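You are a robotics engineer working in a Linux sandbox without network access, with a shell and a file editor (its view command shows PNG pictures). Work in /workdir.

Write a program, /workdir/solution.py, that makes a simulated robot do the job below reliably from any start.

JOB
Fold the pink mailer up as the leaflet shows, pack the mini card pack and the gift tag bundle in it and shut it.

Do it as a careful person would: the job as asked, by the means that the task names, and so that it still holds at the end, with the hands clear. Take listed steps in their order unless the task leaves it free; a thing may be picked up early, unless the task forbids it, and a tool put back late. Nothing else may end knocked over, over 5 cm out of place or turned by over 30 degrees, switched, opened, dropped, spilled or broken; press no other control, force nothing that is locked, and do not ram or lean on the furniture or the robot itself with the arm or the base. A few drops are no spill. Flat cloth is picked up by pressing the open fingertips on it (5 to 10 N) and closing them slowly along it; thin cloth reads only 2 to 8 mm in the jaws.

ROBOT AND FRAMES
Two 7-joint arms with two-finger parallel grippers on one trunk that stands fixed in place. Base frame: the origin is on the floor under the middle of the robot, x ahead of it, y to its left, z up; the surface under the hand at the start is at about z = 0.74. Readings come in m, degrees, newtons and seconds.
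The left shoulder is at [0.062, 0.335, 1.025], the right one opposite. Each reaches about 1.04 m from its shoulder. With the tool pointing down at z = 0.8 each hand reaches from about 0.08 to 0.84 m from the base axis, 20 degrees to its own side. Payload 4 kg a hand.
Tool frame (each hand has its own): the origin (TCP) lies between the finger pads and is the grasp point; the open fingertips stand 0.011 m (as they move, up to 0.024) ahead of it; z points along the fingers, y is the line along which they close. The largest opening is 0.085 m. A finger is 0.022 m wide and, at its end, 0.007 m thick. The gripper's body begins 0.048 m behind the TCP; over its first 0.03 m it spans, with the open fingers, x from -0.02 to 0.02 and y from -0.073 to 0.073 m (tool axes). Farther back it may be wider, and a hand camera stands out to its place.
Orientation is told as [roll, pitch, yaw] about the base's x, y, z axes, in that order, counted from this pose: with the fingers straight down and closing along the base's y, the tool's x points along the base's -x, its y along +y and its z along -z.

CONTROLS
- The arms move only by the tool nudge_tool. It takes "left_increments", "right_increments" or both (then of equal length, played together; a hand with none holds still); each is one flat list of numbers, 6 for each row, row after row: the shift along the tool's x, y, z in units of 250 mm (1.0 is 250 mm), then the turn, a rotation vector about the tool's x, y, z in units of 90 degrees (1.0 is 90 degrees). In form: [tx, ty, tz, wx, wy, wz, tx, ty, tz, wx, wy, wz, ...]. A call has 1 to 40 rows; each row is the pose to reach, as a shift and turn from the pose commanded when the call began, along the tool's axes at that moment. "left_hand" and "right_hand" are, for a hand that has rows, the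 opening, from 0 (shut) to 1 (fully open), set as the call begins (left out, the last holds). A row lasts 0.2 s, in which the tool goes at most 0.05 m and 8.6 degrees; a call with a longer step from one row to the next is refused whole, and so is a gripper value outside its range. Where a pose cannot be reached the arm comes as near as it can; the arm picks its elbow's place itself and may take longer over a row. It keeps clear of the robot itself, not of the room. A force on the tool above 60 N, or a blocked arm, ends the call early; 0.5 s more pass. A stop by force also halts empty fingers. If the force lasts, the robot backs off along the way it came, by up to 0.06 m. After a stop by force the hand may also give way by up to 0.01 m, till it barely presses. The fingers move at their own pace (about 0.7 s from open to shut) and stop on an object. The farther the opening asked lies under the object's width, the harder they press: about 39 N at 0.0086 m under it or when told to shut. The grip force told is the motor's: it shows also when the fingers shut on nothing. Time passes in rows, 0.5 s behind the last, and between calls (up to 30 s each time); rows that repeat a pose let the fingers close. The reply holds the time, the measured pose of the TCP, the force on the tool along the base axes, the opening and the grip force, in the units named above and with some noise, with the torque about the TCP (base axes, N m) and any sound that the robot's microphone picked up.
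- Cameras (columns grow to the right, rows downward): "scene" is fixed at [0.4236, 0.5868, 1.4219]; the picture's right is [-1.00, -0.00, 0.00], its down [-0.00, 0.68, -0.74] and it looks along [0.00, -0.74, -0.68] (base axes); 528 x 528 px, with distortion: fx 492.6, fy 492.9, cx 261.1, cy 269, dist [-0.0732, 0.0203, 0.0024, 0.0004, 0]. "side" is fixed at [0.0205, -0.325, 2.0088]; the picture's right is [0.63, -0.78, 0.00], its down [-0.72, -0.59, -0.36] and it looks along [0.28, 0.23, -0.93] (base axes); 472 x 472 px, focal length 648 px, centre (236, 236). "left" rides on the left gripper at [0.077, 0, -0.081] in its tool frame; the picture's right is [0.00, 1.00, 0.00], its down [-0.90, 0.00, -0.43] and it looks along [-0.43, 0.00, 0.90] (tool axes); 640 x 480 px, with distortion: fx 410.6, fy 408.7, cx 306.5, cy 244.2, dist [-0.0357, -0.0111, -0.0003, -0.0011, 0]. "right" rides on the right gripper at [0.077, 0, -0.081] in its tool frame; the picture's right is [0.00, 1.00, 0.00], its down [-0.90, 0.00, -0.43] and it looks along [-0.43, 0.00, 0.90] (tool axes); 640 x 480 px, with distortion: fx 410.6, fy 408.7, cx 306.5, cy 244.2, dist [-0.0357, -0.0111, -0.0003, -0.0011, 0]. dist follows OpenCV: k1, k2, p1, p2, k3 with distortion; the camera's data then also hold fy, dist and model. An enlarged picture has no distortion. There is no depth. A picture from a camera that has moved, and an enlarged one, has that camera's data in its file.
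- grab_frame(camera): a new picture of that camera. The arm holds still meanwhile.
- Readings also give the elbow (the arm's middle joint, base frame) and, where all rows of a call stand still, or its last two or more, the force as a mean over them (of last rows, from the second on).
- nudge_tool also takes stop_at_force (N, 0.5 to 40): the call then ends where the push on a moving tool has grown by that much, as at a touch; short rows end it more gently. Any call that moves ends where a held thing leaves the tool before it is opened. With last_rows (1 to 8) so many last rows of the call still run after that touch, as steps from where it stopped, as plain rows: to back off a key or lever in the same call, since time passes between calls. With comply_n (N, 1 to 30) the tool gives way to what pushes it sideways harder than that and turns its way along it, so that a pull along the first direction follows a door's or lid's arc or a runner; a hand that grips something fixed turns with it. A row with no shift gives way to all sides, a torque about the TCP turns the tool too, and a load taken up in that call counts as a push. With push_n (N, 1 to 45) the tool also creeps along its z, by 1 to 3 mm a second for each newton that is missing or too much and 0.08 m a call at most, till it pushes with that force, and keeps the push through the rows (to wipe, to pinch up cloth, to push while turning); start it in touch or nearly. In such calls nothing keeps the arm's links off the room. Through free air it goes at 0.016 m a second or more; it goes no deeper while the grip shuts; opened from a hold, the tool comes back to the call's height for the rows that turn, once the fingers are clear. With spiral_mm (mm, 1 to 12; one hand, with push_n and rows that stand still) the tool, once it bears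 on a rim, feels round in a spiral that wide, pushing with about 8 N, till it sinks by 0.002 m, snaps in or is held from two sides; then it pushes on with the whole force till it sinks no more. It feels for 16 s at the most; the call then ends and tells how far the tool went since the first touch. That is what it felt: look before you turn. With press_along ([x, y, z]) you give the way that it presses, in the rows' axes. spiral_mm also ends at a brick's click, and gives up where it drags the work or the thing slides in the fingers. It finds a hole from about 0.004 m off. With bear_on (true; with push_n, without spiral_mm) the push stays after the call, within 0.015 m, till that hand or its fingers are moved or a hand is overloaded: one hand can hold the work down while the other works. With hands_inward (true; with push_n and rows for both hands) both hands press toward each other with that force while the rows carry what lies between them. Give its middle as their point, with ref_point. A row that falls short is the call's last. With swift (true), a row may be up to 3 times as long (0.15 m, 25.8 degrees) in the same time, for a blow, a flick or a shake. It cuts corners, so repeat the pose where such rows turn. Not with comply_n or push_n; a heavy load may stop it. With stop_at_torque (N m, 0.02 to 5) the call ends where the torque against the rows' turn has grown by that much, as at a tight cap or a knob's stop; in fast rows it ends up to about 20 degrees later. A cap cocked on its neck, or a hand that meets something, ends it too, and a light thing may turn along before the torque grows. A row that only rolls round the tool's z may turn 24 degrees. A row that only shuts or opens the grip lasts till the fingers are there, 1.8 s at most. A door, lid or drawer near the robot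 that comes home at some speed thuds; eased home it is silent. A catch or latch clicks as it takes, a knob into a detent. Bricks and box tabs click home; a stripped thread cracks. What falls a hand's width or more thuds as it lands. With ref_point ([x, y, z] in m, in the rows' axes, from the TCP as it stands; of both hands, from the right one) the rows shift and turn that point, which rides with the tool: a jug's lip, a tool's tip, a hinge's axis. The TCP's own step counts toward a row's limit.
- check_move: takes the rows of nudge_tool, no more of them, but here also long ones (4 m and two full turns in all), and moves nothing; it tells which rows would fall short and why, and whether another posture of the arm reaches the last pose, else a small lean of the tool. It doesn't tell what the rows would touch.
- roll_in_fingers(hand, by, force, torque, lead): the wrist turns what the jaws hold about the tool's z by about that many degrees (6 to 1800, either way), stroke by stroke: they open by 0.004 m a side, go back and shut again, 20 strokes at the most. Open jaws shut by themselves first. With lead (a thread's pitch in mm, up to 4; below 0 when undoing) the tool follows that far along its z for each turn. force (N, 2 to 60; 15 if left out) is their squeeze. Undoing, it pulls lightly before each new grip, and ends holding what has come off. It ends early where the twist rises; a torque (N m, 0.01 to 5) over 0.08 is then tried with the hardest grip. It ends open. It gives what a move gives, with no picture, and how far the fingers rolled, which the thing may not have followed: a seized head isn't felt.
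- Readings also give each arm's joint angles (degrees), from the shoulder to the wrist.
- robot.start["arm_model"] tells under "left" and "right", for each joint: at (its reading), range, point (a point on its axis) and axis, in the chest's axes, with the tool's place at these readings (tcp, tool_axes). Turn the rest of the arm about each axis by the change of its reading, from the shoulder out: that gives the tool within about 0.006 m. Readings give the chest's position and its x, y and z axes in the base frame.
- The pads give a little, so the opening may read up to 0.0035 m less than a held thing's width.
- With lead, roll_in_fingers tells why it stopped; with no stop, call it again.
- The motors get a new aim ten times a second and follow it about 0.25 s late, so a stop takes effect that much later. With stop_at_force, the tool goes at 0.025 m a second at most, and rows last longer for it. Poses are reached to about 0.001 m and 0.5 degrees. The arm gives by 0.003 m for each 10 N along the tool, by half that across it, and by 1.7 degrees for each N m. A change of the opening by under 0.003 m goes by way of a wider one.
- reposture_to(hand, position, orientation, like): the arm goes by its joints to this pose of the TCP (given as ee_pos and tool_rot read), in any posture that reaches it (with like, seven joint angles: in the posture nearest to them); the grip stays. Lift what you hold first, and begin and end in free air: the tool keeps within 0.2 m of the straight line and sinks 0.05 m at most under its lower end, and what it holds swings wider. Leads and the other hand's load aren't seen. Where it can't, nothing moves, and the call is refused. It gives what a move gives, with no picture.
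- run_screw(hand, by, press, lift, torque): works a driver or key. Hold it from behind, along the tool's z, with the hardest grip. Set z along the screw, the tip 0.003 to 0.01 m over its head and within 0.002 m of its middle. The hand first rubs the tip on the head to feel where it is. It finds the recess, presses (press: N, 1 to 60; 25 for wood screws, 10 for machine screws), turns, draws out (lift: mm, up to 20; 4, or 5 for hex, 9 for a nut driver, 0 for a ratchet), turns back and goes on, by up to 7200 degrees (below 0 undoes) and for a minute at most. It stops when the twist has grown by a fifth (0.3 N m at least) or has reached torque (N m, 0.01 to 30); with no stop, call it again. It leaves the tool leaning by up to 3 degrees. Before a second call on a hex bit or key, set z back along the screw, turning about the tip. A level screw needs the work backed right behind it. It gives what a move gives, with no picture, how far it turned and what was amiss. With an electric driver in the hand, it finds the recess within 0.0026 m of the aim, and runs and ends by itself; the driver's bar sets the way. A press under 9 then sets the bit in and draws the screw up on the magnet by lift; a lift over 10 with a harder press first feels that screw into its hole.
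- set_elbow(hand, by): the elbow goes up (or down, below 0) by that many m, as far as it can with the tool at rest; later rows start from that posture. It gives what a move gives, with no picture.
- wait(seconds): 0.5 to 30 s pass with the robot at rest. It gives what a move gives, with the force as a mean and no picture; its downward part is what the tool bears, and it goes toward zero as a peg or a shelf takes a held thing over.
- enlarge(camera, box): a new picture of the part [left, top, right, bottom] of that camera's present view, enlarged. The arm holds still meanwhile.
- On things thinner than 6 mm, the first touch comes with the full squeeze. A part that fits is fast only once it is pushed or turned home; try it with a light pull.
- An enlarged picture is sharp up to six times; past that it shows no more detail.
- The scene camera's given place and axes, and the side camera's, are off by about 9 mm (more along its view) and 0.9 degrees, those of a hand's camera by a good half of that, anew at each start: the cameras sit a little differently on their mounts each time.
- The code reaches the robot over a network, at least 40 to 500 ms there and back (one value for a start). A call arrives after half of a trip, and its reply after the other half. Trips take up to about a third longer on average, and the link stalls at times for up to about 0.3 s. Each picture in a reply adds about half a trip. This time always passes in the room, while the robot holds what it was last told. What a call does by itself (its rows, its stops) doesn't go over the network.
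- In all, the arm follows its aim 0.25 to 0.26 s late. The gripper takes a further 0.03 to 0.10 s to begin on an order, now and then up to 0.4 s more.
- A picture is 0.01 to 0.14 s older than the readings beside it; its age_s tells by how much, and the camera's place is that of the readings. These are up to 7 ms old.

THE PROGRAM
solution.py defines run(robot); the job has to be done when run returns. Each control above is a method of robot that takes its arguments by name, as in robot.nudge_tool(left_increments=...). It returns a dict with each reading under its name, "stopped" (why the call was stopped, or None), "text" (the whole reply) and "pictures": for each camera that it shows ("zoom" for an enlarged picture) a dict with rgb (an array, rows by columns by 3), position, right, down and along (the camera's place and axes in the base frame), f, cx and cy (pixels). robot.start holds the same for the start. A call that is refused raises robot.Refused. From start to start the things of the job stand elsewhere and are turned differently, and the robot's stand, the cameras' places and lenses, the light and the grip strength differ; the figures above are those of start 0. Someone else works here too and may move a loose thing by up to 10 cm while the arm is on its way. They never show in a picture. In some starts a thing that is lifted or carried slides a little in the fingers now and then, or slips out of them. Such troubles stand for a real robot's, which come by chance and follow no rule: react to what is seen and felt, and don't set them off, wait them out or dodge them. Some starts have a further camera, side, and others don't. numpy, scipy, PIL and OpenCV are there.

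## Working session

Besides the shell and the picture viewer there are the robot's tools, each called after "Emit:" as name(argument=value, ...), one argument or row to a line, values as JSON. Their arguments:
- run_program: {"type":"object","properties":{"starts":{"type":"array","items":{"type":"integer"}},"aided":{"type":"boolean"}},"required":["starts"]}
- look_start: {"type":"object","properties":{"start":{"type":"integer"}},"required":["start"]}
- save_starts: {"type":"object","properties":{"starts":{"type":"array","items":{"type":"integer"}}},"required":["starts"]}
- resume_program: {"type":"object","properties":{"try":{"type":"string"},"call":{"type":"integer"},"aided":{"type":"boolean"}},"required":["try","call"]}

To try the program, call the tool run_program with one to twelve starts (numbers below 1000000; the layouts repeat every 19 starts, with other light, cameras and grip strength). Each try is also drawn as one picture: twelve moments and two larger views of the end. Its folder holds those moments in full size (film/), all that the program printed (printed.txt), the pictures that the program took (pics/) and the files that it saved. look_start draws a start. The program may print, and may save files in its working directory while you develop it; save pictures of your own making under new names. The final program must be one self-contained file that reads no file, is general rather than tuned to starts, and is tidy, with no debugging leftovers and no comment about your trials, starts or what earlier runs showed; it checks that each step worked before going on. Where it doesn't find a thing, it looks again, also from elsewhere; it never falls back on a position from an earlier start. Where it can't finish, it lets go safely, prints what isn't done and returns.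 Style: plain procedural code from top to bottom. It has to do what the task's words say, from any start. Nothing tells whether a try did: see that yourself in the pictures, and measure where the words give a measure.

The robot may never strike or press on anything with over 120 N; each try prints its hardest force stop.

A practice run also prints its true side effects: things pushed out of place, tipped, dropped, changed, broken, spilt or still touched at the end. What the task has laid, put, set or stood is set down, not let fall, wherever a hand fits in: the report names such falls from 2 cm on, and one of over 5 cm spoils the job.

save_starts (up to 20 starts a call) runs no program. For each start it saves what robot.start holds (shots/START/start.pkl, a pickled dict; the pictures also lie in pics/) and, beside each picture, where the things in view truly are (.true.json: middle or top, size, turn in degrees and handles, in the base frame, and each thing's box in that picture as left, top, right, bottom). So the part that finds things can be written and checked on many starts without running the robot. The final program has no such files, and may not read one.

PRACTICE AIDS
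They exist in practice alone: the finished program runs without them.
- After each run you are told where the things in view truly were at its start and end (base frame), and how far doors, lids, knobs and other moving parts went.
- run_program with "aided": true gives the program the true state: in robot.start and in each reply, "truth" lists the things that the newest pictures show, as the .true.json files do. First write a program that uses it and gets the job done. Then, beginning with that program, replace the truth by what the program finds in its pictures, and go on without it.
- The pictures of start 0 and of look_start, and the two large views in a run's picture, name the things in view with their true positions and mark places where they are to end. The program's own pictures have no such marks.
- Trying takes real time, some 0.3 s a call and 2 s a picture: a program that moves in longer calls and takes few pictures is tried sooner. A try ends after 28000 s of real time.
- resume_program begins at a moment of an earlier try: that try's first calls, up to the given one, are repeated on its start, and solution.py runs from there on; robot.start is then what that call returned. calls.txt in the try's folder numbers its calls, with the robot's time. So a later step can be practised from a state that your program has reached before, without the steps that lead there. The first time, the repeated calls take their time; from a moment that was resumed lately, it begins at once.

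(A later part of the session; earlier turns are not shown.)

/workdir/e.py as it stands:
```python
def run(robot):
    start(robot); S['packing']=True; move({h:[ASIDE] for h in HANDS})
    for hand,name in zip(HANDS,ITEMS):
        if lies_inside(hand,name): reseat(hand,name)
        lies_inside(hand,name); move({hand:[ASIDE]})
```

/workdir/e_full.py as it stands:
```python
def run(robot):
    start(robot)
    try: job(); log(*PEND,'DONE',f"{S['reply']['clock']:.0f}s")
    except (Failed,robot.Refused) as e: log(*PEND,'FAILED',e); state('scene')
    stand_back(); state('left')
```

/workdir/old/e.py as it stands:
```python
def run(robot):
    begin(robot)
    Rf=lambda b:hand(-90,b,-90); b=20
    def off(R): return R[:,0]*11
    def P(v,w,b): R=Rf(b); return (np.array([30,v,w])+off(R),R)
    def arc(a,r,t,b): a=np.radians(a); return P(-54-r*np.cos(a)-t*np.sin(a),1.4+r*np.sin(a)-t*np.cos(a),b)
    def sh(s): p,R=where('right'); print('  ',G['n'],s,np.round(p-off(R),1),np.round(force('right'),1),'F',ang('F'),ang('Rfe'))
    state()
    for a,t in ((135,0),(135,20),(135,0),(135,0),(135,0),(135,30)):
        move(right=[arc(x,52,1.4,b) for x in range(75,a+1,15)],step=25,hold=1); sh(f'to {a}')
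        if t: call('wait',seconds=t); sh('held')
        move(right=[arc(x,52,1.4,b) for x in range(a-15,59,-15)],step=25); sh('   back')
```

```bash
cd /workdir && cp e_full.py e.py && ./mk && grep -n "packed" solution.py | head
```

```text
496:        packed = block(view, box, (-78, 78), (-52, 52), (3, 21)) * S["packing"]
497:        wrong += (mask & (packed == 0) & (view["card"] < 0)).sum() + (~mask & (near > 0) & (view["card"] > 0)).sum()
```

Emit:
run_program(
  starts=[115,118,132,119,130,125,120,131],
  aided=true,
)

```text
start 115: the program ran to its end; ended at 541 s after 266 calls; force stops 0; side effects: none; picture: runs/059_start115/film.png
truly, at the start (base frame, m): pink mailer middle [0.524, 0.319, 0.741], turned -173.0 degrees; mini card pack middle [0.457, 0.49, 0.749], turned 171.0 degrees; pink mailer inside top [0.525, 0.315, 0.743], turned -173.0 degrees; gift tag bundle middle [0.38, -0.281, 0.749], turned 75.0 degrees; pink mailer right lid wing middle [0.446, 0.142, 0.741], turned to 0.0 degrees (shut 90.0, open 0.0); pink mailer right front ear middle [0.406, 0.387, 0.741], turned to -0.0 degrees (shut 90.0, open 0.0); pink mailer front wall middle [0.514, 0.402, 0.741], turned to 0.0 degrees (shut 90.0, open 0.0); pink mailer tuck flap middle [0.554, 0.077, 0.741], turned to -0.0 degrees (shut 90.0, open 0.0); pink mailer right outer wall middle [0.407, 0.305, 0.741], turned to -0.0 degrees (shut 90.0, open 0.0); pink mailer right back ear middle [0.426, 0.224, 0.741], turned to 0.0 degrees (shut 90.0, open 0.0); pink mailer lid middle [0.544, 0.155, 0.741], turned to -0.0 degrees (shut 90.0, open 0.0); pink mailer right wall top middle [0.374, 0.301, 0.741], turned to 0.0 degrees (shut 90.0, open 0.0); pink mailer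 right inner wall middle [0.342, 0.297, 0.741], turned to 0.0 degrees (shut 90.0, open 0.0); pink mailer left front ear middle [0.622, 0.414, 0.741], turned to -0.0 degrees (shut 90.0, open 0.0); pink mailer back wall middle [0.534, 0.236, 0.741], turned to -0.0 degrees (shut 90.0, open 0.0); pink mailer left outer wall middle [0.641, 0.333, 0.741], turned to -0.0 degrees (shut 90.0, open 0.0)
truly, at the end (base frame, m): pink mailer middle [0.466, 0.001, 0.741], turned -88.0 degrees; mini card pack middle [0.457, 0.49, 0.749], turned 171.0 degrees; pink mailer inside top [0.47, 0.001, 0.743], turned -88.0 degrees; gift tag bundle middle [0.376, -0.388, 0.749], turned 76.0 degrees; pink mailer left lid wing middle [0.515, 0.101, 0.853], turned to 1.2 degrees (shut 90.0, open 0.0); pink mailer right lid wing middle [0.522, -0.096, 0.853], turned to 2.4 degrees (shut 90.0, open 0.0); pink mailer tuck flap middle [0.519, 0.003, 0.931], turned to 0.1 degrees (shut 90.0, open 0.0); pink mailer right inner wall middle [0.47, -0.134, 0.787], turned to 50.2 degrees (shut 90.0, open 0.0); pink mailer left wall top middle [0.463, 0.086, 0.8], turned to 90.8 degrees (shut 90.0, open 0.0); pink mailer right wall top middle [0.471, -0.146, 0.758], turned to 54.6 degrees (shut 90.0, open 0.0); pink mailer right front ear middle [0.437, -0.086, 0.77], turned to 86.4 degrees (shut 90.0, open 0.0); pink mailer left outer wall middle [0.463, 0.089, 0.771], turned to 89.5 degrees (shut 90.0, open 0.0); pink mailer left front ear middle [0.432, 0.085, 0.77], turned to 89.5 degrees (shut 90.0, open 0.0); pink mailer lid middle [0.519, 0.003, 0.853], turned to 0.3 degrees (shut 90.0, open 0.0); pink mailer left inner wall middle [0.463, 0.082, 0.771], turned to 88.5 degrees (shut 90.0,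 open 0.0); pink mailer left back ear middle [0.493, 0.087, 0.77], turned to 89.5 degrees (shut 90.0, open 0.0)
truly, parts that move: pink mailer right lid wing turns from 90 (shut) to 0 (open) degrees: 0 at the start, 0 to 14.9 on the way, 2.4 at the end; pink mailer right front ear turns from 90 (shut) to 0 (open) degrees: -0 at the start, -50.2 to 168.4 on the way, 86.4 at the end; pink mailer front wall turns from 90 (shut) to 0 (open) degrees: 0 at the start, 0 to 152.5 on the way, 88.2 at the end; pink mailer tuck flap turns from 90 (shut) to 0 (open) degrees: -0 at the start, -0 to 0.5 on the way, 0.1 at the end; pink mailer right outer wall turns from 90 (shut) to 0 (open) degrees: -0 at the start, -1 to 90.5 on the way, 13.1 at the end; pink mailer right back ear turns from 90 (shut) to 0 (open) degrees: 0 at the start, -35.3 to 172 on the way, 89 at the end; pink mailer lid turns from 90 (shut) to 0 (open) degrees: -0 at the start, -0.1 to 7.8 on the way, 0.3 at the end; pink mailer right wall top turns from 90 (shut) to 0 (open) degrees: 0 at the start, -0.1 to 86.8 on the way, 54.6 at the end

start 118: the program ran to its end; ended at 588 s after 341 calls; force stops 0; side effects: none; picture: runs/059_start118/film.png
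truly, at the start (base frame, m): pink mailer middle [0.426, -0.069, 0.741], turned -92.0 degrees; mini card pack middle [0.5, 0.256, 0.749], turned -29.0 degrees; pink mailer inside top [0.43, -0.069, 0.743], turned -92.0 degrees; gift tag bundle middle [0.458, -0.375, 0.749], turned 75.0 degrees; pink mailer right inner wall middle [0.42, -0.252, 0.741], turned to 0.0 degrees (shut 90.0, open 0.0); pink mailer right wall top middle [0.421, -0.22, 0.741], turned to 0.0 degrees (shut 90.0, open 0.0); pink mailer right outer wall middle [0.422, -0.187, 0.741], turned to -0.0 degrees (shut 90.0, open 0.0); pink mailer right back ear middle [0.504, -0.18, 0.741], turned to 0.0 degrees (shut 90.0, open 0.0); pink mailer left inner wall middle [0.431, 0.114, 0.741], turned to 0.0 degrees (shut 90.0, open 0.0); pink mailer left wall top middle [0.43, 0.082, 0.741], turned to 0.0 degrees (shut 90.0, open 0.0); pink mailer left outer wall middle [0.429, 0.049, 0.741], turned to -0.0 degrees (shut 90.0, open 0.0); pink mailer right lid wing middle [0.589, -0.172, 0.741], turned to 0.0 degrees (shut 90.0, open 0.0); pink mailer right front ear middle [0.34, -0.175, 0.741], turned to -0.0 degrees (shut 90.0, open 0.0); pink mailer left back ear middle [0.511, 0.037, 0.741], turned to 0.0 degrees (shut 90.0, open 0.0); pink mailer left front ear middle [0.347, 0.042, 0.741], turned to -0.0 degrees (shut 90.0, open 0.0); pink mailer back wall middle [0.509, -0.071, 0.741], turned to -0.0 degrees (shut 90.0, open 0.0)
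truly, at the end (base frame, m): pink mailer middle [0.429, -0.006, 0.741], turned -74.0 degrees; mini card pack middle [0.424, 0.031, 0.752], turned -164.0 degrees; pink mailer inside top [0.433, -0.005, 0.743], turned -74.0 degrees; gift tag bundle middle [0.443, -0.041, 0.752], turned -163.0 degrees; pink mailer right wall top middle [0.453, -0.087, 0.8], turned to 93.0 degrees (shut 90.0, open 0.0); pink mailer left wall top middle [0.405, 0.076, 0.8], turned to 92.5 degrees (shut 90.0, open 0.0); pink mailer right front ear middle [0.422, -0.096, 0.771], turned to 89.4 degrees (shut 90.0, open 0.0); pink mailer right outer wall middle [0.454, -0.091, 0.771], turned to 89.5 degrees (shut 90.0, open 0.0); pink mailer right lid wing middle [0.451, -0.08, 0.777], turned to 89.0 degrees (shut 90.0, open 0.0); pink mailer right inner wall middle [0.452, -0.084, 0.771], turned to 86.3 degrees (shut 90.0, open 0.0); pink mailer left back ear middle [0.433, 0.084, 0.769], turned to 89.5 degrees (shut 90.0, open 0.0); pink mailer left outer wall middle [0.404, 0.079, 0.771], turned to 89.5 degrees (shut 90.0, open 0.0); pink mailer left lid wing middle [0.408, 0.067, 0.777], turned to 94.6 degrees (shut 90.0, open 0.0); pink mailer left inner wall middle [0.406, 0.072, 0.771], turned to 86.8 degrees (shut 90.0, open 0.0); pink mailer right back ear middle [0.481, -0.079, 0.769], turned to 89.5 degrees (shut 90.0, open 0.0); pink mailer left front ear middle [0.374, 0.067, 0.771], turned to 89.4 degrees (shut 90.0, open 0.0)
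truly, parts that move: pink mailer right inner wall turns from 90 (shut) to 0 (open) degrees: 0 at the start, 0 to 110.2 on the way, 86.3 at the end; pink mailer right wall top turns from 90 (shut) to 0 (open) degrees: 0 at the start, -0.1 to 94.1 on the way, 93 at the end; pink mailer right outer wall turns from 90 (shut) to 0 (open) degrees: -0 at the start, -0.1 to 90.4 on the way, 89.5 at the end; pink mailer right back ear turns from 90 (shut) to 0 (open) degrees: 0 at the start, -37.6 to 170.3 on the way, 89.5 at the end; pink mailer left inner wall turns from 90 (shut) to 0 (open) degrees: 0 at the start, 0 to 110.6 on the way, 86.8 at the end; pink mailer left wall top turns from 90 (shut) to 0 (open) degrees: 0 at the start, -0.8 to 94.2 on the way, 92.5 at the end; pink mailer left outer wall turns from 90 (shut) to 0 (open) degrees: -0 at the start, -0.1 to 90.5 on the way, 89.5 at the end; pink mailer right lid wing turns from 90 (shut) to 0 (open) degrees: 0 at the start, 0 to 154.3 on the way, 89 at the end

start 132: the program ran to its end; ended at 683 s after 378 calls; force stops 0; side effects: none; picture: runs/059_start132/film.png
truly, at the start (base frame, m): pink mailer middle [0.383, 0.065, 0.741], turned -111.0 degrees; mini card pack middle [0.425, 0.482, 0.749], turned -18.0 degrees; pink mailer inside top [0.387, 0.064, 0.743], turned -111.0 degrees; gift tag bundle middle [0.531, -0.263, 0.749], turned -99.0 degrees; pink mailer right lid wing middle [0.504, -0.086, 0.741], turned to 0.0 degrees (shut 90.0, open 0.0); pink mailer left inner wall middle [0.449, 0.237, 0.741], turned to 0.0 degrees (shut 90.0, open 0.0); pink mailer right back ear middle [0.422, -0.065, 0.741], turned to 0.0 degrees (shut 90.0, open 0.0); pink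 mailer lid middle [0.538, 0.007, 0.741], turned to -0.0 degrees (shut 90.0, open 0.0); pink mailer tuck flap middle [0.611, -0.021, 0.741], turned to -0.0 degrees (shut 90.0, open 0.0); pink mailer left wall top middle [0.437, 0.206, 0.741], turned to 0.0 degrees (shut 90.0, open 0.0); pink mailer back wall middle [0.462, 0.036, 0.741], turned to -0.0 degrees (shut 90.0, open 0.0); pink mailer left outer wall middle [0.425, 0.176, 0.741], turned to -0.0 degrees (shut 90.0, open 0.0); pink mailer left back ear middle [0.499, 0.138, 0.741], turned to 0.0 degrees (shut 90.0, open 0.0); pink mailer right outer wall middle [0.342, -0.045, 0.741], turned to -0.0 degrees (shut 90.0, open 0.0); pink mailer right wall top middle [0.33, -0.076, 0.741], turned to 0.0 degrees (shut 90.0, open 0.0); pink mailer left front ear middle [0.345, 0.196, 0.741], turned to -0.0 degrees (shut 90.0, open 0.0)
truly, at the end (base frame, m): pink mailer middle [0.468, -0.001, 0.741], turned -89.0 degrees; mini card pack middle [0.469, 0.034, 0.752], turned -177.0 degrees; pink mailer inside top [0.472, -0.001, 0.743], turned -89.0 degrees; gift tag bundle middle [0.475, -0.041, 0.752], turned 0.0 degrees; pink mailer left wall top middle [0.466, 0.084, 0.8], turned to 92.3 degrees (shut 90.0, open 0.0); pink mailer right wall top middle [0.471, -0.086, 0.8], turned to 92.9 degrees (shut 90.0, open 0.0); pink mailer right front ear middle [0.439, -0.087, 0.771], turned to 89.4 degrees (shut 90.0, open 0.0); pink mailer left outer wall middle [0.466, 0.087, 0.771], turned to 89.5 degrees (shut 90.0, open 0.0); pink mailer left front ear middle [0.434, 0.083, 0.771], turned to 89.4 degrees (shut 90.0, open 0.0); pink mailer right outer wall middle [0.471, -0.09, 0.771], turned to 89.5 degrees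 (shut 90.0, open 0.0); pink mailer left lid wing middle [0.467, 0.075, 0.777], turned to 91.6 degrees (shut 90.0, open 0.0); pink mailer right lid wing middle [0.471, -0.077, 0.777], turned to 93.8 degrees (shut 90.0, open 0.0); pink mailer left inner wall middle [0.466, 0.08, 0.771], turned to 87.0 degrees (shut 90.0, open 0.0); pink mailer right inner wall middle [0.47, -0.083, 0.771], turned to 86.4 degrees (shut 90.0, open 0.0); pink mailer left back ear middle [0.496, 0.085, 0.769], turned to 89.5 degrees (shut 90.0, open 0.0); pink mailer right back ear middle [0.5, -0.086, 0.769], turned to 89.5 degrees (shut 90.0, open 0.0)
truly, parts that move: pink mailer right lid wing turns from 90 (shut) to 0 (open) degrees: 0 at the start, 0 to 164 on the way, 93.8 at the end; pink mailer left inner wall turns from 90 (shut) to 0 (open) degrees: 0 at the start, 0 to 111.8 on the way, 87 at the end; pink mailer right back ear turns from 90 (shut) to 0 (open) degrees: 0 at the start, -37.4 to 172 on the way, 89.5 at the end; pink mailer lid turns from 90 (shut) to 0 (open) degrees: -0 at the start, -6.4 to 91.3 on the way, 91.2 at the end; pink mailer tuck flap turns from 90 (shut) to 0 (open) degrees: -0 at the start, -0 to 107 on the way, 88.3 at the end; pink mailer left wall top turns from 90 (shut) to 0 (open) degrees: 0 at the start, -0.9 to 97.6 on the way, 92.3 at the end; pink mailer back wall turns from 90 (shut) to 0 (open) degrees: -0 at the start, -0.2 to 150.7 on the way, 91.3 at the end; pink mailer left outer wall turns from 90 (shut) to 0 (open) degrees: -0 at the start, -0.1 to 90.4 on the way, 89.5 at the end

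start 119: the program ran to its end; ended at 622 s after 322 calls; force stops 0; side effects: none; picture: runs/059_start119/film.png
truly, at the start (base frame, m): pink mailer middle [0.475, -0.041, 0.741], turned -86.0 degrees; mini card pack middle [0.557, 0.264, 0.749], turned -24.0 degrees; pink mailer inside top [0.479, -0.041, 0.743], turned -86.0 degrees; gift tag bundle middle [0.515, -0.371, 0.749], turned 172.0 degrees; pink mailer left back ear middle [0.549, 0.073, 0.741], turned to 0.0 degrees (shut 90.0, open 0.0); pink mailer left inner wall middle [0.462, 0.141, 0.741], turned to 0.0 degrees (shut 90.0, open 0.0); pink mailer left wall top middle [0.464, 0.109, 0.741], turned to 0.0 degrees (shut 90.0, open 0.0); pink mailer left outer wall middle [0.466, 0.076, 0.741], turned to -0.0 degrees (shut 90.0, open 0.0); pink mailer right inner wall middle [0.489, -0.224, 0.741], turned to 0.0 degrees (shut 90.0, open 0.0); pink mailer left lid wing middle [0.633, 0.069, 0.741], turned to 0.0 degrees (shut 90.0, open 0.0); pink mailer right wall top middle [0.487, -0.192, 0.741], turned to 0.0 degrees (shut 90.0, open 0.0); pink mailer left front ear middle [0.385, 0.061, 0.741], turned to -0.0 degrees (shut 90.0, open 0.0); pink mailer back wall middle [0.559, -0.035, 0.741], turned to -0.0 degrees (shut 90.0, open 0.0); pink mailer right outer wall middle [0.484, -0.159, 0.741], turned to -0.0 degrees (shut 90.0, open 0.0); pink mailer lid middle [0.64, -0.029, 0.741], turned to -0.0 degrees (shut 90.0, open 0.0); pink mailer right back ear middle [0.565, -0.144, 0.741], turned to 0.0 degrees (shut 90.0, open 0.0)
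truly, at the end (base frame, m): pink mailer middle [0.47, 0.0, 0.741], turned -89.0 degrees; mini card pack middle [0.47, 0.034, 0.752], turned -179.0 degrees; pink mailer inside top [0.474, 0.0, 0.743], turned -89.0 degrees; gift tag bundle middle [0.473, -0.038, 0.752], turned 2.0 degrees; pink mailer right wall top middle [0.471, -0.085, 0.8], turned to 92.9 degrees (shut 90.0, open 0.0); pink mailer left wall top middle [0.469, 0.085, 0.8], turned to 93.2 degrees (shut 90.0, open 0.0); pink mailer right front ear middle [0.439, -0.085, 0.771], turned to 89.4 degrees (shut 90.0, open 0.0); pink mailer left front ear middle [0.437, 0.085, 0.771], turned to 89.4 degrees (shut 90.0, open 0.0); pink mailer right outer wall middle [0.471, -0.089, 0.771], turned to 89.5 degrees (shut 90.0, open 0.0); pink mailer left outer wall middle [0.469, 0.089, 0.771], turned to 89.5 degrees (shut 90.0, open 0.0); pink mailer right lid wing middle [0.471, -0.076, 0.777], turned to 92.1 degrees (shut 90.0, open 0.0); pink mailer left lid wing middle [0.47, 0.076, 0.777], turned to 91.5 degrees (shut 90.0, open 0.0); pink mailer right inner wall middle [0.471, -0.081, 0.771], turned to 86.4 degrees (shut 90.0, open 0.0); pink mailer left inner wall middle [0.469, 0.081, 0.771], turned to 86.1 degrees (shut 90.0, open 0.0); pink mailer left back ear middle [0.499, 0.085, 0.769], turned to 89.5 degrees (shut 90.0, open 0.0); pink mailer right back ear middle [0.5, -0.085, 0.769], turned to 89.5 degrees (shut 90.0, open 0.0)
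truly, parts that move: pink mailer left back ear turns from 90 (shut) to 0 (open) degrees: 0 at the start, -38 to 172 on the way, 89.5 at the end; pink mailer left inner wall turns from 90 (shut) to 0 (open) degrees: 0 at the start, 0 to 109.6 on the way, 86.1 at the end; pink mailer left wall top turns from 90 (shut) to 0 (open) degrees: 0 at the start, -0.8 to 97.6 on the way, 93.2 at the end; pink mailer left outer wall turns from 90 (shut) to 0 (open) degrees: -0 at the start, -0.1 to 90.5 on the way, 89.5 at the end; pink mailer right inner wall turns from 90 (shut) to 0 (open) degrees: 0 at the start, 0 to 110.2 on the way, 86.4 at the end; pink mailer left lid wing turns from 90 (shut) to 0 (open) degrees: 0 at the start, 0 to 159.9 on the way, 91.5 at the end; pink mailer right wall top turns from 90 (shut) to 0 (open) degrees: 0 at the start, -0.1 to 97.3 on the way, 92.9 at the end; pink mailer left front ear turns from 90 (shut) to 0 (open) degrees: -0 at the start, -52.4 to 171.9 on the way, 89.4 at the end

start 130: the program ran to its end; ended at 655 s after 391 calls; force stops 0; side effects: none; picture: runs/059_start130/film.png
truly, at the start (base frame, m): pink mailer middle [0.369, 0.011, 0.741], turned -112.0 degrees; mini card pack middle [0.339, 0.274, 0.749], turned 179.0 degrees; pink mailer inside top [0.373, 0.01, 0.743], turned -112.0 degrees; gift tag bundle middle [0.44, -0.302, 0.749], turned 82.0 degrees; pink mailer left inner wall middle [0.439, 0.181, 0.741], turned to 0.0 degrees (shut 90.0, open 0.0); pink mailer right lid wing middle [0.485, -0.143, 0.741], turned to 0.0 degrees (shut 90.0, open 0.0); pink mailer left wall top middle [0.427, 0.151, 0.741], turned to 0.0 degrees (shut 90.0, open 0.0); pink mailer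 left back ear middle [0.487, 0.081, 0.741], turned to 0.0 degrees (shut 90.0, open 0.0); pink mailer left outer wall middle [0.414, 0.12, 0.741], turned to -0.0 degrees (shut 90.0, open 0.0); pink mailer right back ear middle [0.404, -0.12, 0.741], turned to 0.0 degrees (shut 90.0, open 0.0); mailer leaflet middle [0.741, -0.113, 0.873], turned -91.0 degrees; pink mailer left lid wing middle [0.56, 0.039, 0.741], turned to 0.0 degrees (shut 90.0, open 0.0); pink mailer tuck flap middle [0.594, -0.081, 0.741], turned to -0.0 degrees (shut 90.0, open 0.0); pink mailer lid middle [0.522, -0.052, 0.741], turned to -0.0 degrees (shut 90.0, open 0.0); pink mailer left front ear middle [0.335, 0.143, 0.741], turned to -0.0 degrees (shut 90.0, open 0.0); pink mailer back wall middle [0.447, -0.02, 0.741], turned to -0.0 degrees (shut 90.0, open 0.0)
truly, at the end (base frame, m): pink mailer middle [0.467, 0.215, 0.741], turned 169.0 degrees; mini card pack middle [0.496, 0.204, 0.752], turned -92.0 degrees; pink mailer inside top [0.466, 0.211, 0.743], turned 169.0 degrees; gift tag bundle middle [0.229, -0.057, 0.749], turned -59.0 degrees; pink mailer tuck flap middle [0.464, 0.201, 0.923], turned to 1.4 degrees (shut 90.0, open 0.0); pink mailer lid middle [0.459, 0.175, 0.85], turned to 24.3 degrees (shut 90.0, open 0.0); pink mailer right lid wing middle [0.362, 0.195, 0.85], turned to 3.3 degrees (shut 90.0, open 0.0); pink mailer left lid wing middle [0.556, 0.156, 0.85], turned to 1.2 degrees (shut 90.0, open 0.0); pink mailer right wall top middle [0.383, 0.232, 0.8], turned to 91.3 degrees (shut 90.0, open 0.0); pink mailer left wall top middle [0.55, 0.198, 0.8], turned to 91.6 degrees (shut 90.0, open 0.0); pink mailer right inner wall middle [0.387, 0.231, 0.771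], turned to 88.0 degrees (shut 90.0, open 0.0); pink mailer right outer wall middle [0.38, 0.232, 0.771], turned to 89.5 degrees (shut 90.0, open 0.0); pink mailer right front ear middle [0.39, 0.263, 0.771], turned to 89.4 degrees (shut 90.0, open 0.0); pink mailer right back ear middle [0.377, 0.2, 0.771], turned to 89.4 degrees (shut 90.0, open 0.0); pink mailer front wall middle [0.478, 0.27, 0.771], turned to 87.1 degrees (shut 90.0, open 0.0); pink mailer back wall middle [0.456, 0.16, 0.771], turned to 85.3 degrees (shut 90.0, open 0.0)
truly, parts that move: pink mailer left inner wall turns from 90 (shut) to 0 (open) degrees: 0 at the start, 0 to 109.6 on the way, 87.8 at the end; pink mailer right lid wing turns from 90 (shut) to 0 (open) degrees: 0 at the start, 0 to 14.9 on the way, 3.3 at the end; pink mailer left wall top turns from 90 (shut) to 0 (open) degrees: 0 at the start, -0.8 to 95 on the way, 91.6 at the end; pink mailer left back ear turns from 90 (shut) to 0 (open) degrees: 0 at the start, -32.1 to 170.9 on the way, 89.4 at the end; pink mailer left outer wall turns from 90 (shut) to 0 (open) degrees: -0 at the start, -0.1 to 90.4 on the way, 89.5 at the end; pink mailer right back ear turns from 90 (shut) to 0 (open) degrees: 0 at the start, -32.1 to 172 on the way, 89.4 at the end; pink mailer left lid wing turns from 90 (shut) to 0 (open) degrees: 0 at the start, 0 to 2.7 on the way, 1.2 at the end; pink mailer tuck flap turns from 90 (shut) to 0 (open) degrees: -0 at the start, -0 to 1.5 on the way, 1.4 at the end

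start 125: the program ran to its end; ended at 632 s after 350 calls; force stops 0; side effects: none; picture: runs/059_start125/film.png
truly, at the start (base frame, m): pink mailer middle [0.505, 0.097, 0.741], turned 149.0 degrees; mini card pack middle [0.395, 0.355, 0.749], turned 141.0 degrees; pink mailer inside top [0.503, 0.094, 0.743], turned 149.0 degrees; gift tag bundle middle [0.436, -0.348, 0.749], turned -179.0 degrees; pink mailer right front ear middle [0.454, 0.223, 0.741], turned to -0.0 degrees (shut 90.0, open 0.0); pink mailer left lid wing middle [0.505, -0.096, 0.741], turned to 0.0 degrees (shut 90.0, open 0.0); pink mailer tuck flap middle [0.38, -0.112, 0.741], turned to -0.0 degrees (shut 90.0, open 0.0); pink mailer lid middle [0.42, -0.045, 0.741], turned to -0.0 degrees (shut 90.0, open 0.0); pink mailer front wall middle [0.548, 0.168, 0.741], turned to 0.0 degrees (shut 90.0, open 0.0); pink mailer right outer wall middle [0.404, 0.158, 0.741], turned to -0.0 degrees (shut 90.0, open 0.0); pink mailer right wall top middle [0.376, 0.175, 0.741], turned to 0.0 degrees (shut 90.0, open 0.0); pink mailer right inner wall middle [0.348, 0.191, 0.741], turned to 0.0 degrees (shut 90.0, open 0.0); pink mailer left back ear middle [0.556, -0.029, 0.741], turned to 0.0 degrees (shut 90.0, open 0.0); pink mailer back wall middle [0.462, 0.025, 0.741], turned to -0.0 degrees (shut 90.0, open 0.0); pink mailer right lid wing middle [0.335, 0.005, 0.741], turned to 0.0 degrees (shut 90.0, open 0.0); pink mailer right back ear middle [0.37, 0.083, 0.741], turned to 0.0 degrees (shut 90.0, open 0.0)
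truly, at the end (base frame, m): pink mailer middle [0.47, -0.002, 0.741], turned -89.0 degrees; mini card pack middle [0.471, 0.034, 0.752], turned 1.0 degrees; pink mailer inside top [0.474, -0.002, 0.743], turned -89.0 degrees; gift tag bundle middle [0.473, -0.041, 0.752], turned 2.0 degrees; pink mailer right wall top middle [0.472, -0.087, 0.8], turned to 93.9 degrees (shut 90.0, open 0.0); pink mailer left wall top middle [0.469, 0.083, 0.8], turned to 91.8 degrees (shut 90.0, open 0.0); pink mailer right front ear middle [0.44, -0.087, 0.771], turned to 89.4 degrees (shut 90.0, open 0.0); pink mailer right outer wall middle [0.472, -0.09, 0.771], turned to 89.5 degrees (shut 90.0, open 0.0); pink mailer left front ear middle [0.437, 0.083, 0.771], turned to 89.4 degrees (shut 90.0, open 0.0); pink mailer left outer wall middle [0.469, 0.087, 0.771], turned to 89.5 degrees (shut 90.0, open 0.0); pink mailer right lid wing middle [0.472, -0.078, 0.777], turned to 93.2 degrees (shut 90.0, open 0.0); pink mailer left lid wing middle [0.47, 0.075, 0.777], turned to 90.8 degrees (shut 90.0, open 0.0); pink mailer right inner wall middle [0.472, -0.083, 0.771], turned to 85.4 degrees (shut 90.0, open 0.0); pink mailer left inner wall middle [0.469, 0.08, 0.771], turned to 87.6 degrees (shut 90.0, open 0.0); pink mailer right back ear middle [0.501, -0.086, 0.769], turned to 89.5 degrees (shut 90.0, open 0.0); pink mailer left back ear middle [0.499, 0.084, 0.769], turned to 89.5 degrees (shut 90.0, open 0.0)
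truly, parts that move: pink mailer right front ear turns from 90 (shut) to 0 (open) degrees: -0 at the start, -52.5 to 172 on the way, 89.4 at the end; pink mailer left lid wing turns from 90 (shut) to 0 (open) degrees: 0 at the start, 0 to 160.1 on the way, 90.8 at the end; pink mailer tuck flap turns from 90 (shut) to 0 (open) degrees: -0 at the start, -0 to 104.1 on the way, 88.3 at the end; pink mailer lid turns from 90 (shut) to 0 (open) degrees: -0 at the start, -6.1 to 91.3 on the way, 91.2 at the end; pink mailer front wall turns from 90 (shut) to 0 (open) degrees: 0 at the start, 0 to 153.1 on the way, 87.2 at the end; pink mailer right outer wall turns from 90 (shut) to 0 (open) degrees: -0 at the start, -0 to 90.5 on the way, 89.5 at the end; pink mailer right wall top turns from 90 (shut) to 0 (open) degrees: 0 at the start, -0.1 to 95.4 on the way, 93.9 at the end; pink mailer right inner wall turns from 90 (shut) to 0 (open) degrees: 0 at the start, 0 to 110 on the way, 85.4 at the end

start 120: the program ran to its end; ended at 749 s after 372 calls; force stops 0; side effects: none; picture: runs/059_start120/film.png
truly, at the start (base frame, m): pink mailer middle [0.567, 0.046, 0.741], turned 148.0 degrees; mini card pack middle [0.531, 0.316, 0.749], turned -36.0 degrees; pink mailer inside top [0.565, 0.042, 0.743], turned 148.0 degrees; gift tag bundle middle [0.65, -0.243, 0.749], turned -145.0 degrees; pink mailer right inner wall middle [0.412, 0.144, 0.741], turned to 0.0 degrees (shut 90.0, open 0.0); pink mailer right wall top middle [0.44, 0.127, 0.741], turned to 0.0 degrees (shut 90.0, open 0.0); pink mailer right outer wall middle [0.467, 0.109, 0.741], turned to -0.0 degrees (shut 90.0, open 0.0); pink mailer right front ear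 middle [0.519, 0.173, 0.741], turned to -0.0 degrees (shut 90.0, open 0.0); pink mailer right back ear middle [0.431, 0.035, 0.741], turned to 0.0 degrees (shut 90.0, open 0.0); pink mailer front wall middle [0.612, 0.116, 0.741], turned to 0.0 degrees (shut 90.0, open 0.0); pink mailer right lid wing middle [0.395, -0.042, 0.741], turned to 0.0 degrees (shut 90.0, open 0.0); pink mailer back wall middle [0.522, -0.025, 0.741], turned to -0.0 degrees (shut 90.0, open 0.0); pink mailer lid middle [0.478, -0.094, 0.741], turned to -0.0 degrees (shut 90.0, open 0.0)
truly, at the end (base frame, m): pink mailer middle [0.46, 0.011, 0.741], turned -85.0 degrees; mini card pack middle [0.462, 0.049, 0.752], turned -175.0 degrees; pink mailer inside top [0.464, 0.011, 0.743], turned -85.0 degrees; gift tag bundle middle [0.47, -0.026, 0.752], turned 5.0 degrees; pink mailer left wall top middle [0.453, 0.096, 0.8], turned to 92.5 degrees (shut 90.0, open 0.0); pink mailer right wall top middle [0.467, -0.074, 0.8], turned to 92.9 degrees (shut 90.0, open 0.0); pink mailer left outer wall middle [0.453, 0.099, 0.771], turned to 89.5 degrees (shut 90.0, open 0.0); pink mailer left lid wing middle [0.454, 0.087, 0.777], turned to 93.7 degrees (shut 90.0, open 0.0); pink mailer left front ear middle [0.421, 0.093, 0.771], turned to 89.4 degrees (shut 90.0, open 0.0); pink mailer left inner wall middle [0.453, 0.092, 0.771], turned to 86.8 degrees (shut 90.0, open 0.0); pink mailer left back ear middle [0.483, 0.098, 0.769], turned to 89.5 degrees (shut 90.0, open 0.0); pink mailer right front ear middle [0.435, -0.076, 0.771], turned to 89.4 degrees (shut 90.0, open 0.0); pink mailer right outer wall middle [0.467, -0.077, 0.771], turned to 89.5 degrees (shut 90.0, open 0.0); pink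 mailer right lid wing middle [0.467, -0.065, 0.777], turned to 90.5 degrees (shut 90.0, open 0.0); pink mailer right inner wall middle [0.467, -0.07, 0.771], turned to 86.4 degrees (shut 90.0, open 0.0); pink mailer right back ear middle [0.496, -0.071, 0.769], turned to 89.5 degrees (shut 90.0, open 0.0)
truly, parts that move: pink mailer right inner wall turns from 90 (shut) to 0 (open) degrees: 0 at the start, 0 to 109.8 on the way, 86.4 at the end; pink mailer right wall top turns from 90 (shut) to 0 (open) degrees: 0 at the start, 0 to 94.8 on the way, 92.9 at the end; pink mailer right outer wall turns from 90 (shut) to 0 (open) degrees: -0 at the start, -0 to 90.4 on the way, 89.5 at the end; pink mailer right front ear turns from 90 (shut) to 0 (open) degrees: -0 at the start, -58.2 to 172 on the way, 89.4 at the end; pink mailer right back ear turns from 90 (shut) to 0 (open) degrees: 0 at the start, -35.4 to 172 on the way, 89.5 at the end; pink mailer front wall turns from 90 (shut) to 0 (open) degrees: 0 at the start, 0 to 154.8 on the way, 86.8 at the end; pink mailer right lid wing turns from 90 (shut) to 0 (open) degrees: 0 at the start, 0 to 157.6 on the way, 90.5 at the end; pink mailer back wall turns from 90 (shut) to 0 (open) degrees: -0 at the start, -0.2 to 150.2 on the way, 91.3 at the end

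start 131: the program ran to its end; ended at 699 s after 333 calls; force stops 0; side effects: none; picture: runs/059_start131/film.png
truly, at the start (base frame, m): pink mailer middle [0.441, 0.1, 0.741], turned -145.0 degrees; mini card pack middle [0.451, 0.424, 0.749], turned -107.0 degrees; pink mailer inside top [0.443, 0.096, 0.743], turned -145.0 degrees; gift tag bundle middle [0.373, -0.347, 0.749], turned -68.0 degrees; pink mailer tuck flap middle [0.58, -0.1, 0.741], turned to -0.0 degrees (shut 90.0, open 0.0); pink mailer right lid wing middle [0.455, -0.093, 0.741], turned to 0.0 degrees (shut 90.0, open 0.0); pink mailer lid middle [0.535, -0.036, 0.741], turned to -0.0 degrees (shut 90.0, open 0.0); pink mailer back wall middle [0.489, 0.031, 0.741], turned to -0.0 degrees (shut 90.0, open 0.0); pink mailer right back ear middle [0.399, -0.03, 0.741], turned to 0.0 degrees (shut 90.0, open 0.0); pink mailer left lid wing middle [0.616, 0.02, 0.741], turned to 0.0 degrees (shut 90.0, open 0.0); pink mailer left front ear middle [0.483, 0.229, 0.741], turned to -0.0 degrees (shut 90.0, open 0.0); pink mailer left outer wall middle [0.538, 0.167, 0.741], turned to -0.0 degrees (shut 90.0, open 0.0); pink mailer left wall top middle [0.565, 0.186, 0.741], turned to 0.0 degrees (shut 90.0, open 0.0); pink mailer left inner wall middle [0.591, 0.204, 0.741], turned to 0.0 degrees (shut 90.0, open 0.0); pink mailer front wall middle [0.393, 0.168, 0.741], turned to 0.0 degrees (shut 90.0, open 0.0); pink mailer left back ear middle [0.577, 0.094, 0.741], turned to 0.0 degrees (shut 90.0, open 0.0)
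truly, at the end (base frame, m): pink mailer middle [0.47, -0.001, 0.741], turned -90.0 degrees; mini card pack middle [0.472, 0.033, 0.752], turned -179.0 degrees; pink mailer inside top [0.474, -0.001, 0.743], turned -90.0 degrees; gift tag bundle middle [0.473, -0.041, 0.752], turned 0.0 degrees; pink mailer right wall top middle [0.47, -0.086, 0.8], turned to 92.9 degrees (shut 90.0, open 0.0); pink mailer left wall top middle [0.469, 0.084, 0.8], turned to 91.3 degrees (shut 90.0, open 0.0); pink mailer right front ear middle [0.438, -0.086, 0.771], turned to 89.4 degrees (shut 90.0, open 0.0); pink mailer right outer wall middle [0.47, -0.09, 0.771], turned to 89.5 degrees (shut 90.0, open 0.0); pink mailer left front ear middle [0.437, 0.084, 0.771], turned to 89.4 degrees (shut 90.0, open 0.0); pink mailer left outer wall middle [0.469, 0.088, 0.771], turned to 89.5 degrees (shut 90.0, open 0.0); pink mailer right lid wing middle [0.471, -0.077, 0.777], turned to 92.5 degrees (shut 90.0, open 0.0); pink mailer left lid wing middle [0.47, 0.074, 0.777], turned to 94.1 degrees (shut 90.0, open 0.0); pink mailer right inner wall middle [0.47, -0.082, 0.771], turned to 86.4 degrees (shut 90.0, open 0.0); pink mailer left inner wall middle [0.469, 0.08, 0.771], turned to 88.0 degrees (shut 90.0, open 0.0); pink mailer right back ear middle [0.5, -0.086, 0.769], turned to 89.5 degrees (shut 90.0, open 0.0); pink mailer left back ear middle [0.499, 0.084, 0.769], turned to 89.5 degrees (shut 90.0, open 0.0)
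truly, parts that move: pink mailer tuck flap turns from 90 (shut) to 0 (open) degrees: -0 at the start, -0 to 108.1 on the way, 87.9 at the end; pink mailer right lid wing turns from 90 (shut) to 0 (open) degrees: 0 at the start, 0 to 160.3 on the way, 92.5 at the end; pink mailer lid turns from 90 (shut) to 0 (open) degrees: -0 at the start, -6.2 to 91.6 on the way, 91.5 at the end; pink mailer back wall turns from 90 (shut) to 0 (open) degrees: -0 at the start, -0.1 to 150 on the way, 91 at the end; pink mailer right back ear turns from 90 (shut) to 0 (open) degrees: 0 at the start, -34.9 to 172 on the way, 89.5 at the end; pink mailer left lid wing turns from 90 (shut) to 0 (open) degrees: 0 at the start, -0.1 to 163.3 on the way, 94.1 at the end; pink mailer left front ear turns from 90 (shut) to 0 (open) degrees: -0 at the start, -53.5 to 172 on the way, 89.4 at the end; pink mailer left outer wall turns from 90 (shut) to 0 (open) degrees: -0 at the start, -0.1 to 90.4 on the way, 89.5 at the end
```

```bash
cd /workdir; for r in 115 130; do echo == $r; grep -o 'grfrwa.l.*' runs/059_start$r/log.txt | cut -c1-3000; done; for r in 118 132 119 125 120 131; do echo == $r; grep -o 'lies_inside@[0-9]* True [^|]*| [^l]*febo.*' runs/059_start$r/log.txt | sed 's/.*| febo grli/grli/' | cut -c1-900; done
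```

```text
== 115
grfrwa.l >@209 m3 | rasi.r >@220 box[469 1 -88] err[0.7 -1.3 0.1] m3 Ri=27 |  ! 236 ['stopped in row 3 (right hand): the held thing left the tool; the commanded pose is now the measured one'] |  ! 241 ['stopped in row 3 (right hand): the held thing left the tool; the commanded pose is now the measured one'] | rosi.r lasi.r >@260 box[466 0 -88] m6 B=91 Ri=-27/50 Ro=13 | FAILED the right side did not latch | 261  STATE Lbe=90 Lo=90 Lt=91 Li=88 Lw=1 Rbe=89 Ro=13 Rt=55 Ri=50 Rw=2 | box [-1.0 0.0 1.0] yaw -88.0 tilt 0 | 266  STATE Lfe=90 Lbe=90 Lo=90 Lt=91 Li=88 Lw=1 Rfe=86 Rt=55 Ri=50 Rw=2 | box [-1.0 466.0 1.0] yaw -88.0 tilt 0
== 130
grfrwa.l >@205 m4 | rasi.r >@216 m4 Ri=27 |  ! 225 ['heard: click click'] | rosi.r lasi.r >@235 m4 Ri=88 Ro=90 | pick@242 w53.9 [386 341 20 179] | >@244 m5 | in_fingers@247 -8.294492965240664 [[-171 3 28 -90 1] [384 -28 18 -9 0]] | >@253 m4 | lies_inside@255 True [([-35 6 21 -89] [-34 7 21 -90 0])] | pick@262 w47.9 [377 444 21 98] | >@264 m4 |  ! 266 ['stopped in row 13 (right hand): the held thing left the tool; the commanded pose is now the measured one'] | >@270 m4 | lies_inside@272 False [([-36 6 21 -89] [-35 6 21 -90 0])] | >@274 m4 | lies_inside@276 False [([-36 6 21 -89] [-35 7 21 -90 0])] | seek@279 [[469 36 2] [459 -265 138]] | pick@285 w47.8 [256 452 20 42] | >@287 m4 | in_fingers@290 -10.653548854862478 [[-34 7 21 -90 0] [169 3 32 -90 0]] | >@298 box[470 -49 -96] m3 | lies_inside@300 False [([-85 -9 21 -83] [-41 5 21 -89 0]) ([167 11 21 -83] [170 13 18 -82 0])] | >@302 m3 | lies_inside@304 False [([-85 -9 21 -83] [-41 5 21 -89 0]) ([167 11 21 -83] [170 12 18 -82 0])] | seek@307 [[469 36 2] [467 -220 -178]] | pick@313 w48.1 [220 479 21 178] | >@315 m4 |  ! 317 ['stopped in row 22 (right hand): the held thing left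 the tool; the commanded pose is now the measured one'] | >@321 box[404 -34 -135] m1 | lies_inside@323 False [([-95 -3 21 -44] [-63 -99 21 84 0]) ([88 177 18 -43] [96 177 18 80 0])] | >@327 box[344 57 -142] m6 F=98 | lies_inside@329 False [([-85 94 21 -37] [-95 32 21 -89 0]) ([75 295 18 -36] [82 296 18 87 0])] | seek@332 [[469 36 2] [463 -226 -54]] | pick@338 w48.0 [217 456 21 55] | >@340 box[408 75 -149] m10 F=98/87 B=96/85 lid=7/24 | in_fingers@343 5.331791373987315 [[-36 -16 21 79 0] [171 3 31 90 0]] | >@353 box[452 149 -178] err[10.2 -1.0 0.9] m10 F=99/87 B=109 lid=-6/25 | lies_inside@355 False [([-13 114 21 -1] [-41 -25 21 -85 0])] | >@359 box[460 186 176] err[1.0 0.1 -0.1] m6 F=88 B=86 lid=24 | lies_inside@361 False [([-19 149 21 5] [-43 -11 21 -84 0])] | FAILED the gift tag bundle was not found | 387  STATE F=87 B=85 lid=24 tuck=1 Lt=92 Lw=1 Rfe=89 Rbe=89 Ro=90 Rt=91 Ri=88 Rw=3 | box [-215.0 467.0 1.0] yaw 169.0 tilt 0 | 391  STATE F=87 B=85 lid=24 tuck=1 Lt=92 Lw=1 Rfe=89 Rbe=89 Ro=90 Rt=91 Ri=88 Rw=3 | box [-215.0 467.0 1.0] yaw 169.0 tilt 0
== 118
grli.l >@280 box[462 0 -89] err[-1.4 0.2 -0.4] m4 lid=5 | fotu.r >@289 box[463 -1 -89] err[-1.2 0.3 -0.3] m5 lid=1 tuck=51 | hosiwa.l >@294 box[463 -2 -88] err[-1.5 -0.6 -0.1] m4 | fowi.r >@303 box[463 -1 -89] err[-1.1 -0.2 0.0] m4 Rw=89 | hosiwa.r >@308 box[463 -1 -89] err[-1.0 -0.0 -0.2] m4 | fowi.l >@317 m5 Lw=95 | hosiwa.r >@322 m5 B=87 Rw=87 |  ! 325 ['stopped in row 1 (left hand): the held thing left the tool; the commanded pose is now the measured one'] | clli.l press_lid@331 True | >@336 box[428 -4 -74] err[-1.0 1.7 -0.2] m4 B=91 lid=87 | DONE 576s | 341  STATE Lfe=89 Lbe=90 Lo=90 Lt=92 Li=87 Lw=95 Rfe=89 Rbe=90 Ro=90 Rt=93 Ri=86 Rw=89 | box [6.0 429.0 1.0] yaw -74.0 tilt 0
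== 132
grli.l >@317 m5 lid=4 | fotu.r >@326 m7 lid=1 tuck=52 | hosiwa.l >@331 box[468 0 -88] err[0.2 1.1 0.1] m5 | fowi.r >@340 m6 B=88 lid=-1 Rw=96/94 | hosiwa.r >@345 m6 | fowi.l >@354 m6 Lw=93 | hosiwa.r >@359 m6 | clli.l press_lid@367 True | >@372 m7 lid=87 | DONE 671s | 377  STATE Lfe=89 Lbe=90 Lo=90 Lt=92 Li=87 Lw=92 Rfe=89 Rbe=90 Ro=90 Rt=93 Ri=86 Rw=94 | box [1.0 468.0 1.0] yaw -89.0 tilt 0
== 119
grli.l >@262 box[469 0 -90] err[-1.0 -0.0 -0.7] m5 lid=4 | fotu.r >@271 m6 lid=1 tuck=51 | hosiwa.l >@276 box[469 -1 -90] err[-1.1 -0.4 -0.2] m5 | fowi.r >@285 m5 B=88 Rw=93 | hosiwa.r >@290 m6 | fowi.l >@299 m6 Lw=92 | hosiwa.r >@304 box[469 0 -90] err[-1.0 0.5 -0.1] m6 lid=-1 | clli.l press_lid@312 True | >@317 m6 lid=104 | DONE 610s | 322  STATE Lfe=89 Lbe=90 Lo=90 Lt=93 Li=86 Lw=92 Rfe=89 Rbe=90 Ro=90 Rt=93 Ri=86 Rw=92 | box [0.0 470.0 1.0] yaw -89.0 tilt 0
== 125
grli.l >@290 box[469 0 -90] err[-0.5 1.4 -0.4] m5 lid=4 | fotu.r >@299 box[470 -1 -89] err[-0.3 1.5 -0.0] m7 lid=1 tuck=50 | hosiwa.l >@304 box[470 -1 -89] err[0.2 1.2 0.0] m5 | fowi.r >@313 box[470 -1 -89] err[-0.4 1.0 -0.1] m5 Rw=95/93 | hosiwa.r >@318 m5 | fowi.l >@327 m5 B=87 Lw=92 | hosiwa.r >@332 m5 | clli.l press_lid@340 True | >@345 box[470 0 -89] err[-0.7 1.8 0.2] m7 B=90 lid=86 | DONE 621s | 350  STATE Lfe=89 Lbe=90 Lo=90 Lt=92 Li=88 Lw=91 Rfe=89 Rbe=90 Ro=90 Rt=94 Ri=85 Rw=93 | box [2.0 470.0 1.0] yaw -89.0 tilt 0
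== 120
grli.l >@312 box[459 12 -86] m5 lid=5 | fotu.r >@321 m7 lid=1 tuck=52 | hosiwa.l >@326 m5 | fowi.r >@335 m5 Rw=92 | hosiwa.r >@340 m5 | fowi.l >@349 m5 Lw=94 | hosiwa.r >@354 m5 | clli.l press_lid@362 True | >@367 m6 F=96 B=91 lid=86 | DONE 735s | 372  STATE Lfe=89 Lbe=90 Lo=90 Lt=92 Li=87 Lw=94 Rfe=89 Rbe=90 Ro=90 Rt=93 Ri=86 Rw=90 | box [-11.0 460.0 1.0] yaw -85.0 tilt 0
== 131
grli.l >@273 box[469 0 -90] m4 lid=5 | fotu.r >@282 m6 lid=1 tuck=53 | hosiwa.l >@287 m5 | fowi.r >@296 m5 Rw=94/93 | hosiwa.r >@301 m5 Rw=92 | fowi.l >@310 m5 Rw=94 Lw=95 | hosiwa.r >@315 m5 | clli.l press_lid@323 True | >@328 m5 F=96 lid=108 | DONE 683s | 333  STATE Lfe=89 Lbe=90 Lo=90 Lt=91 Li=88 Lw=94 Rfe=89 Rbe=90 Ro=90 Rt=93 Ri=86 Rw=92 | box [1.0 470.0 1.0] yaw -90.0 tilt 0
```

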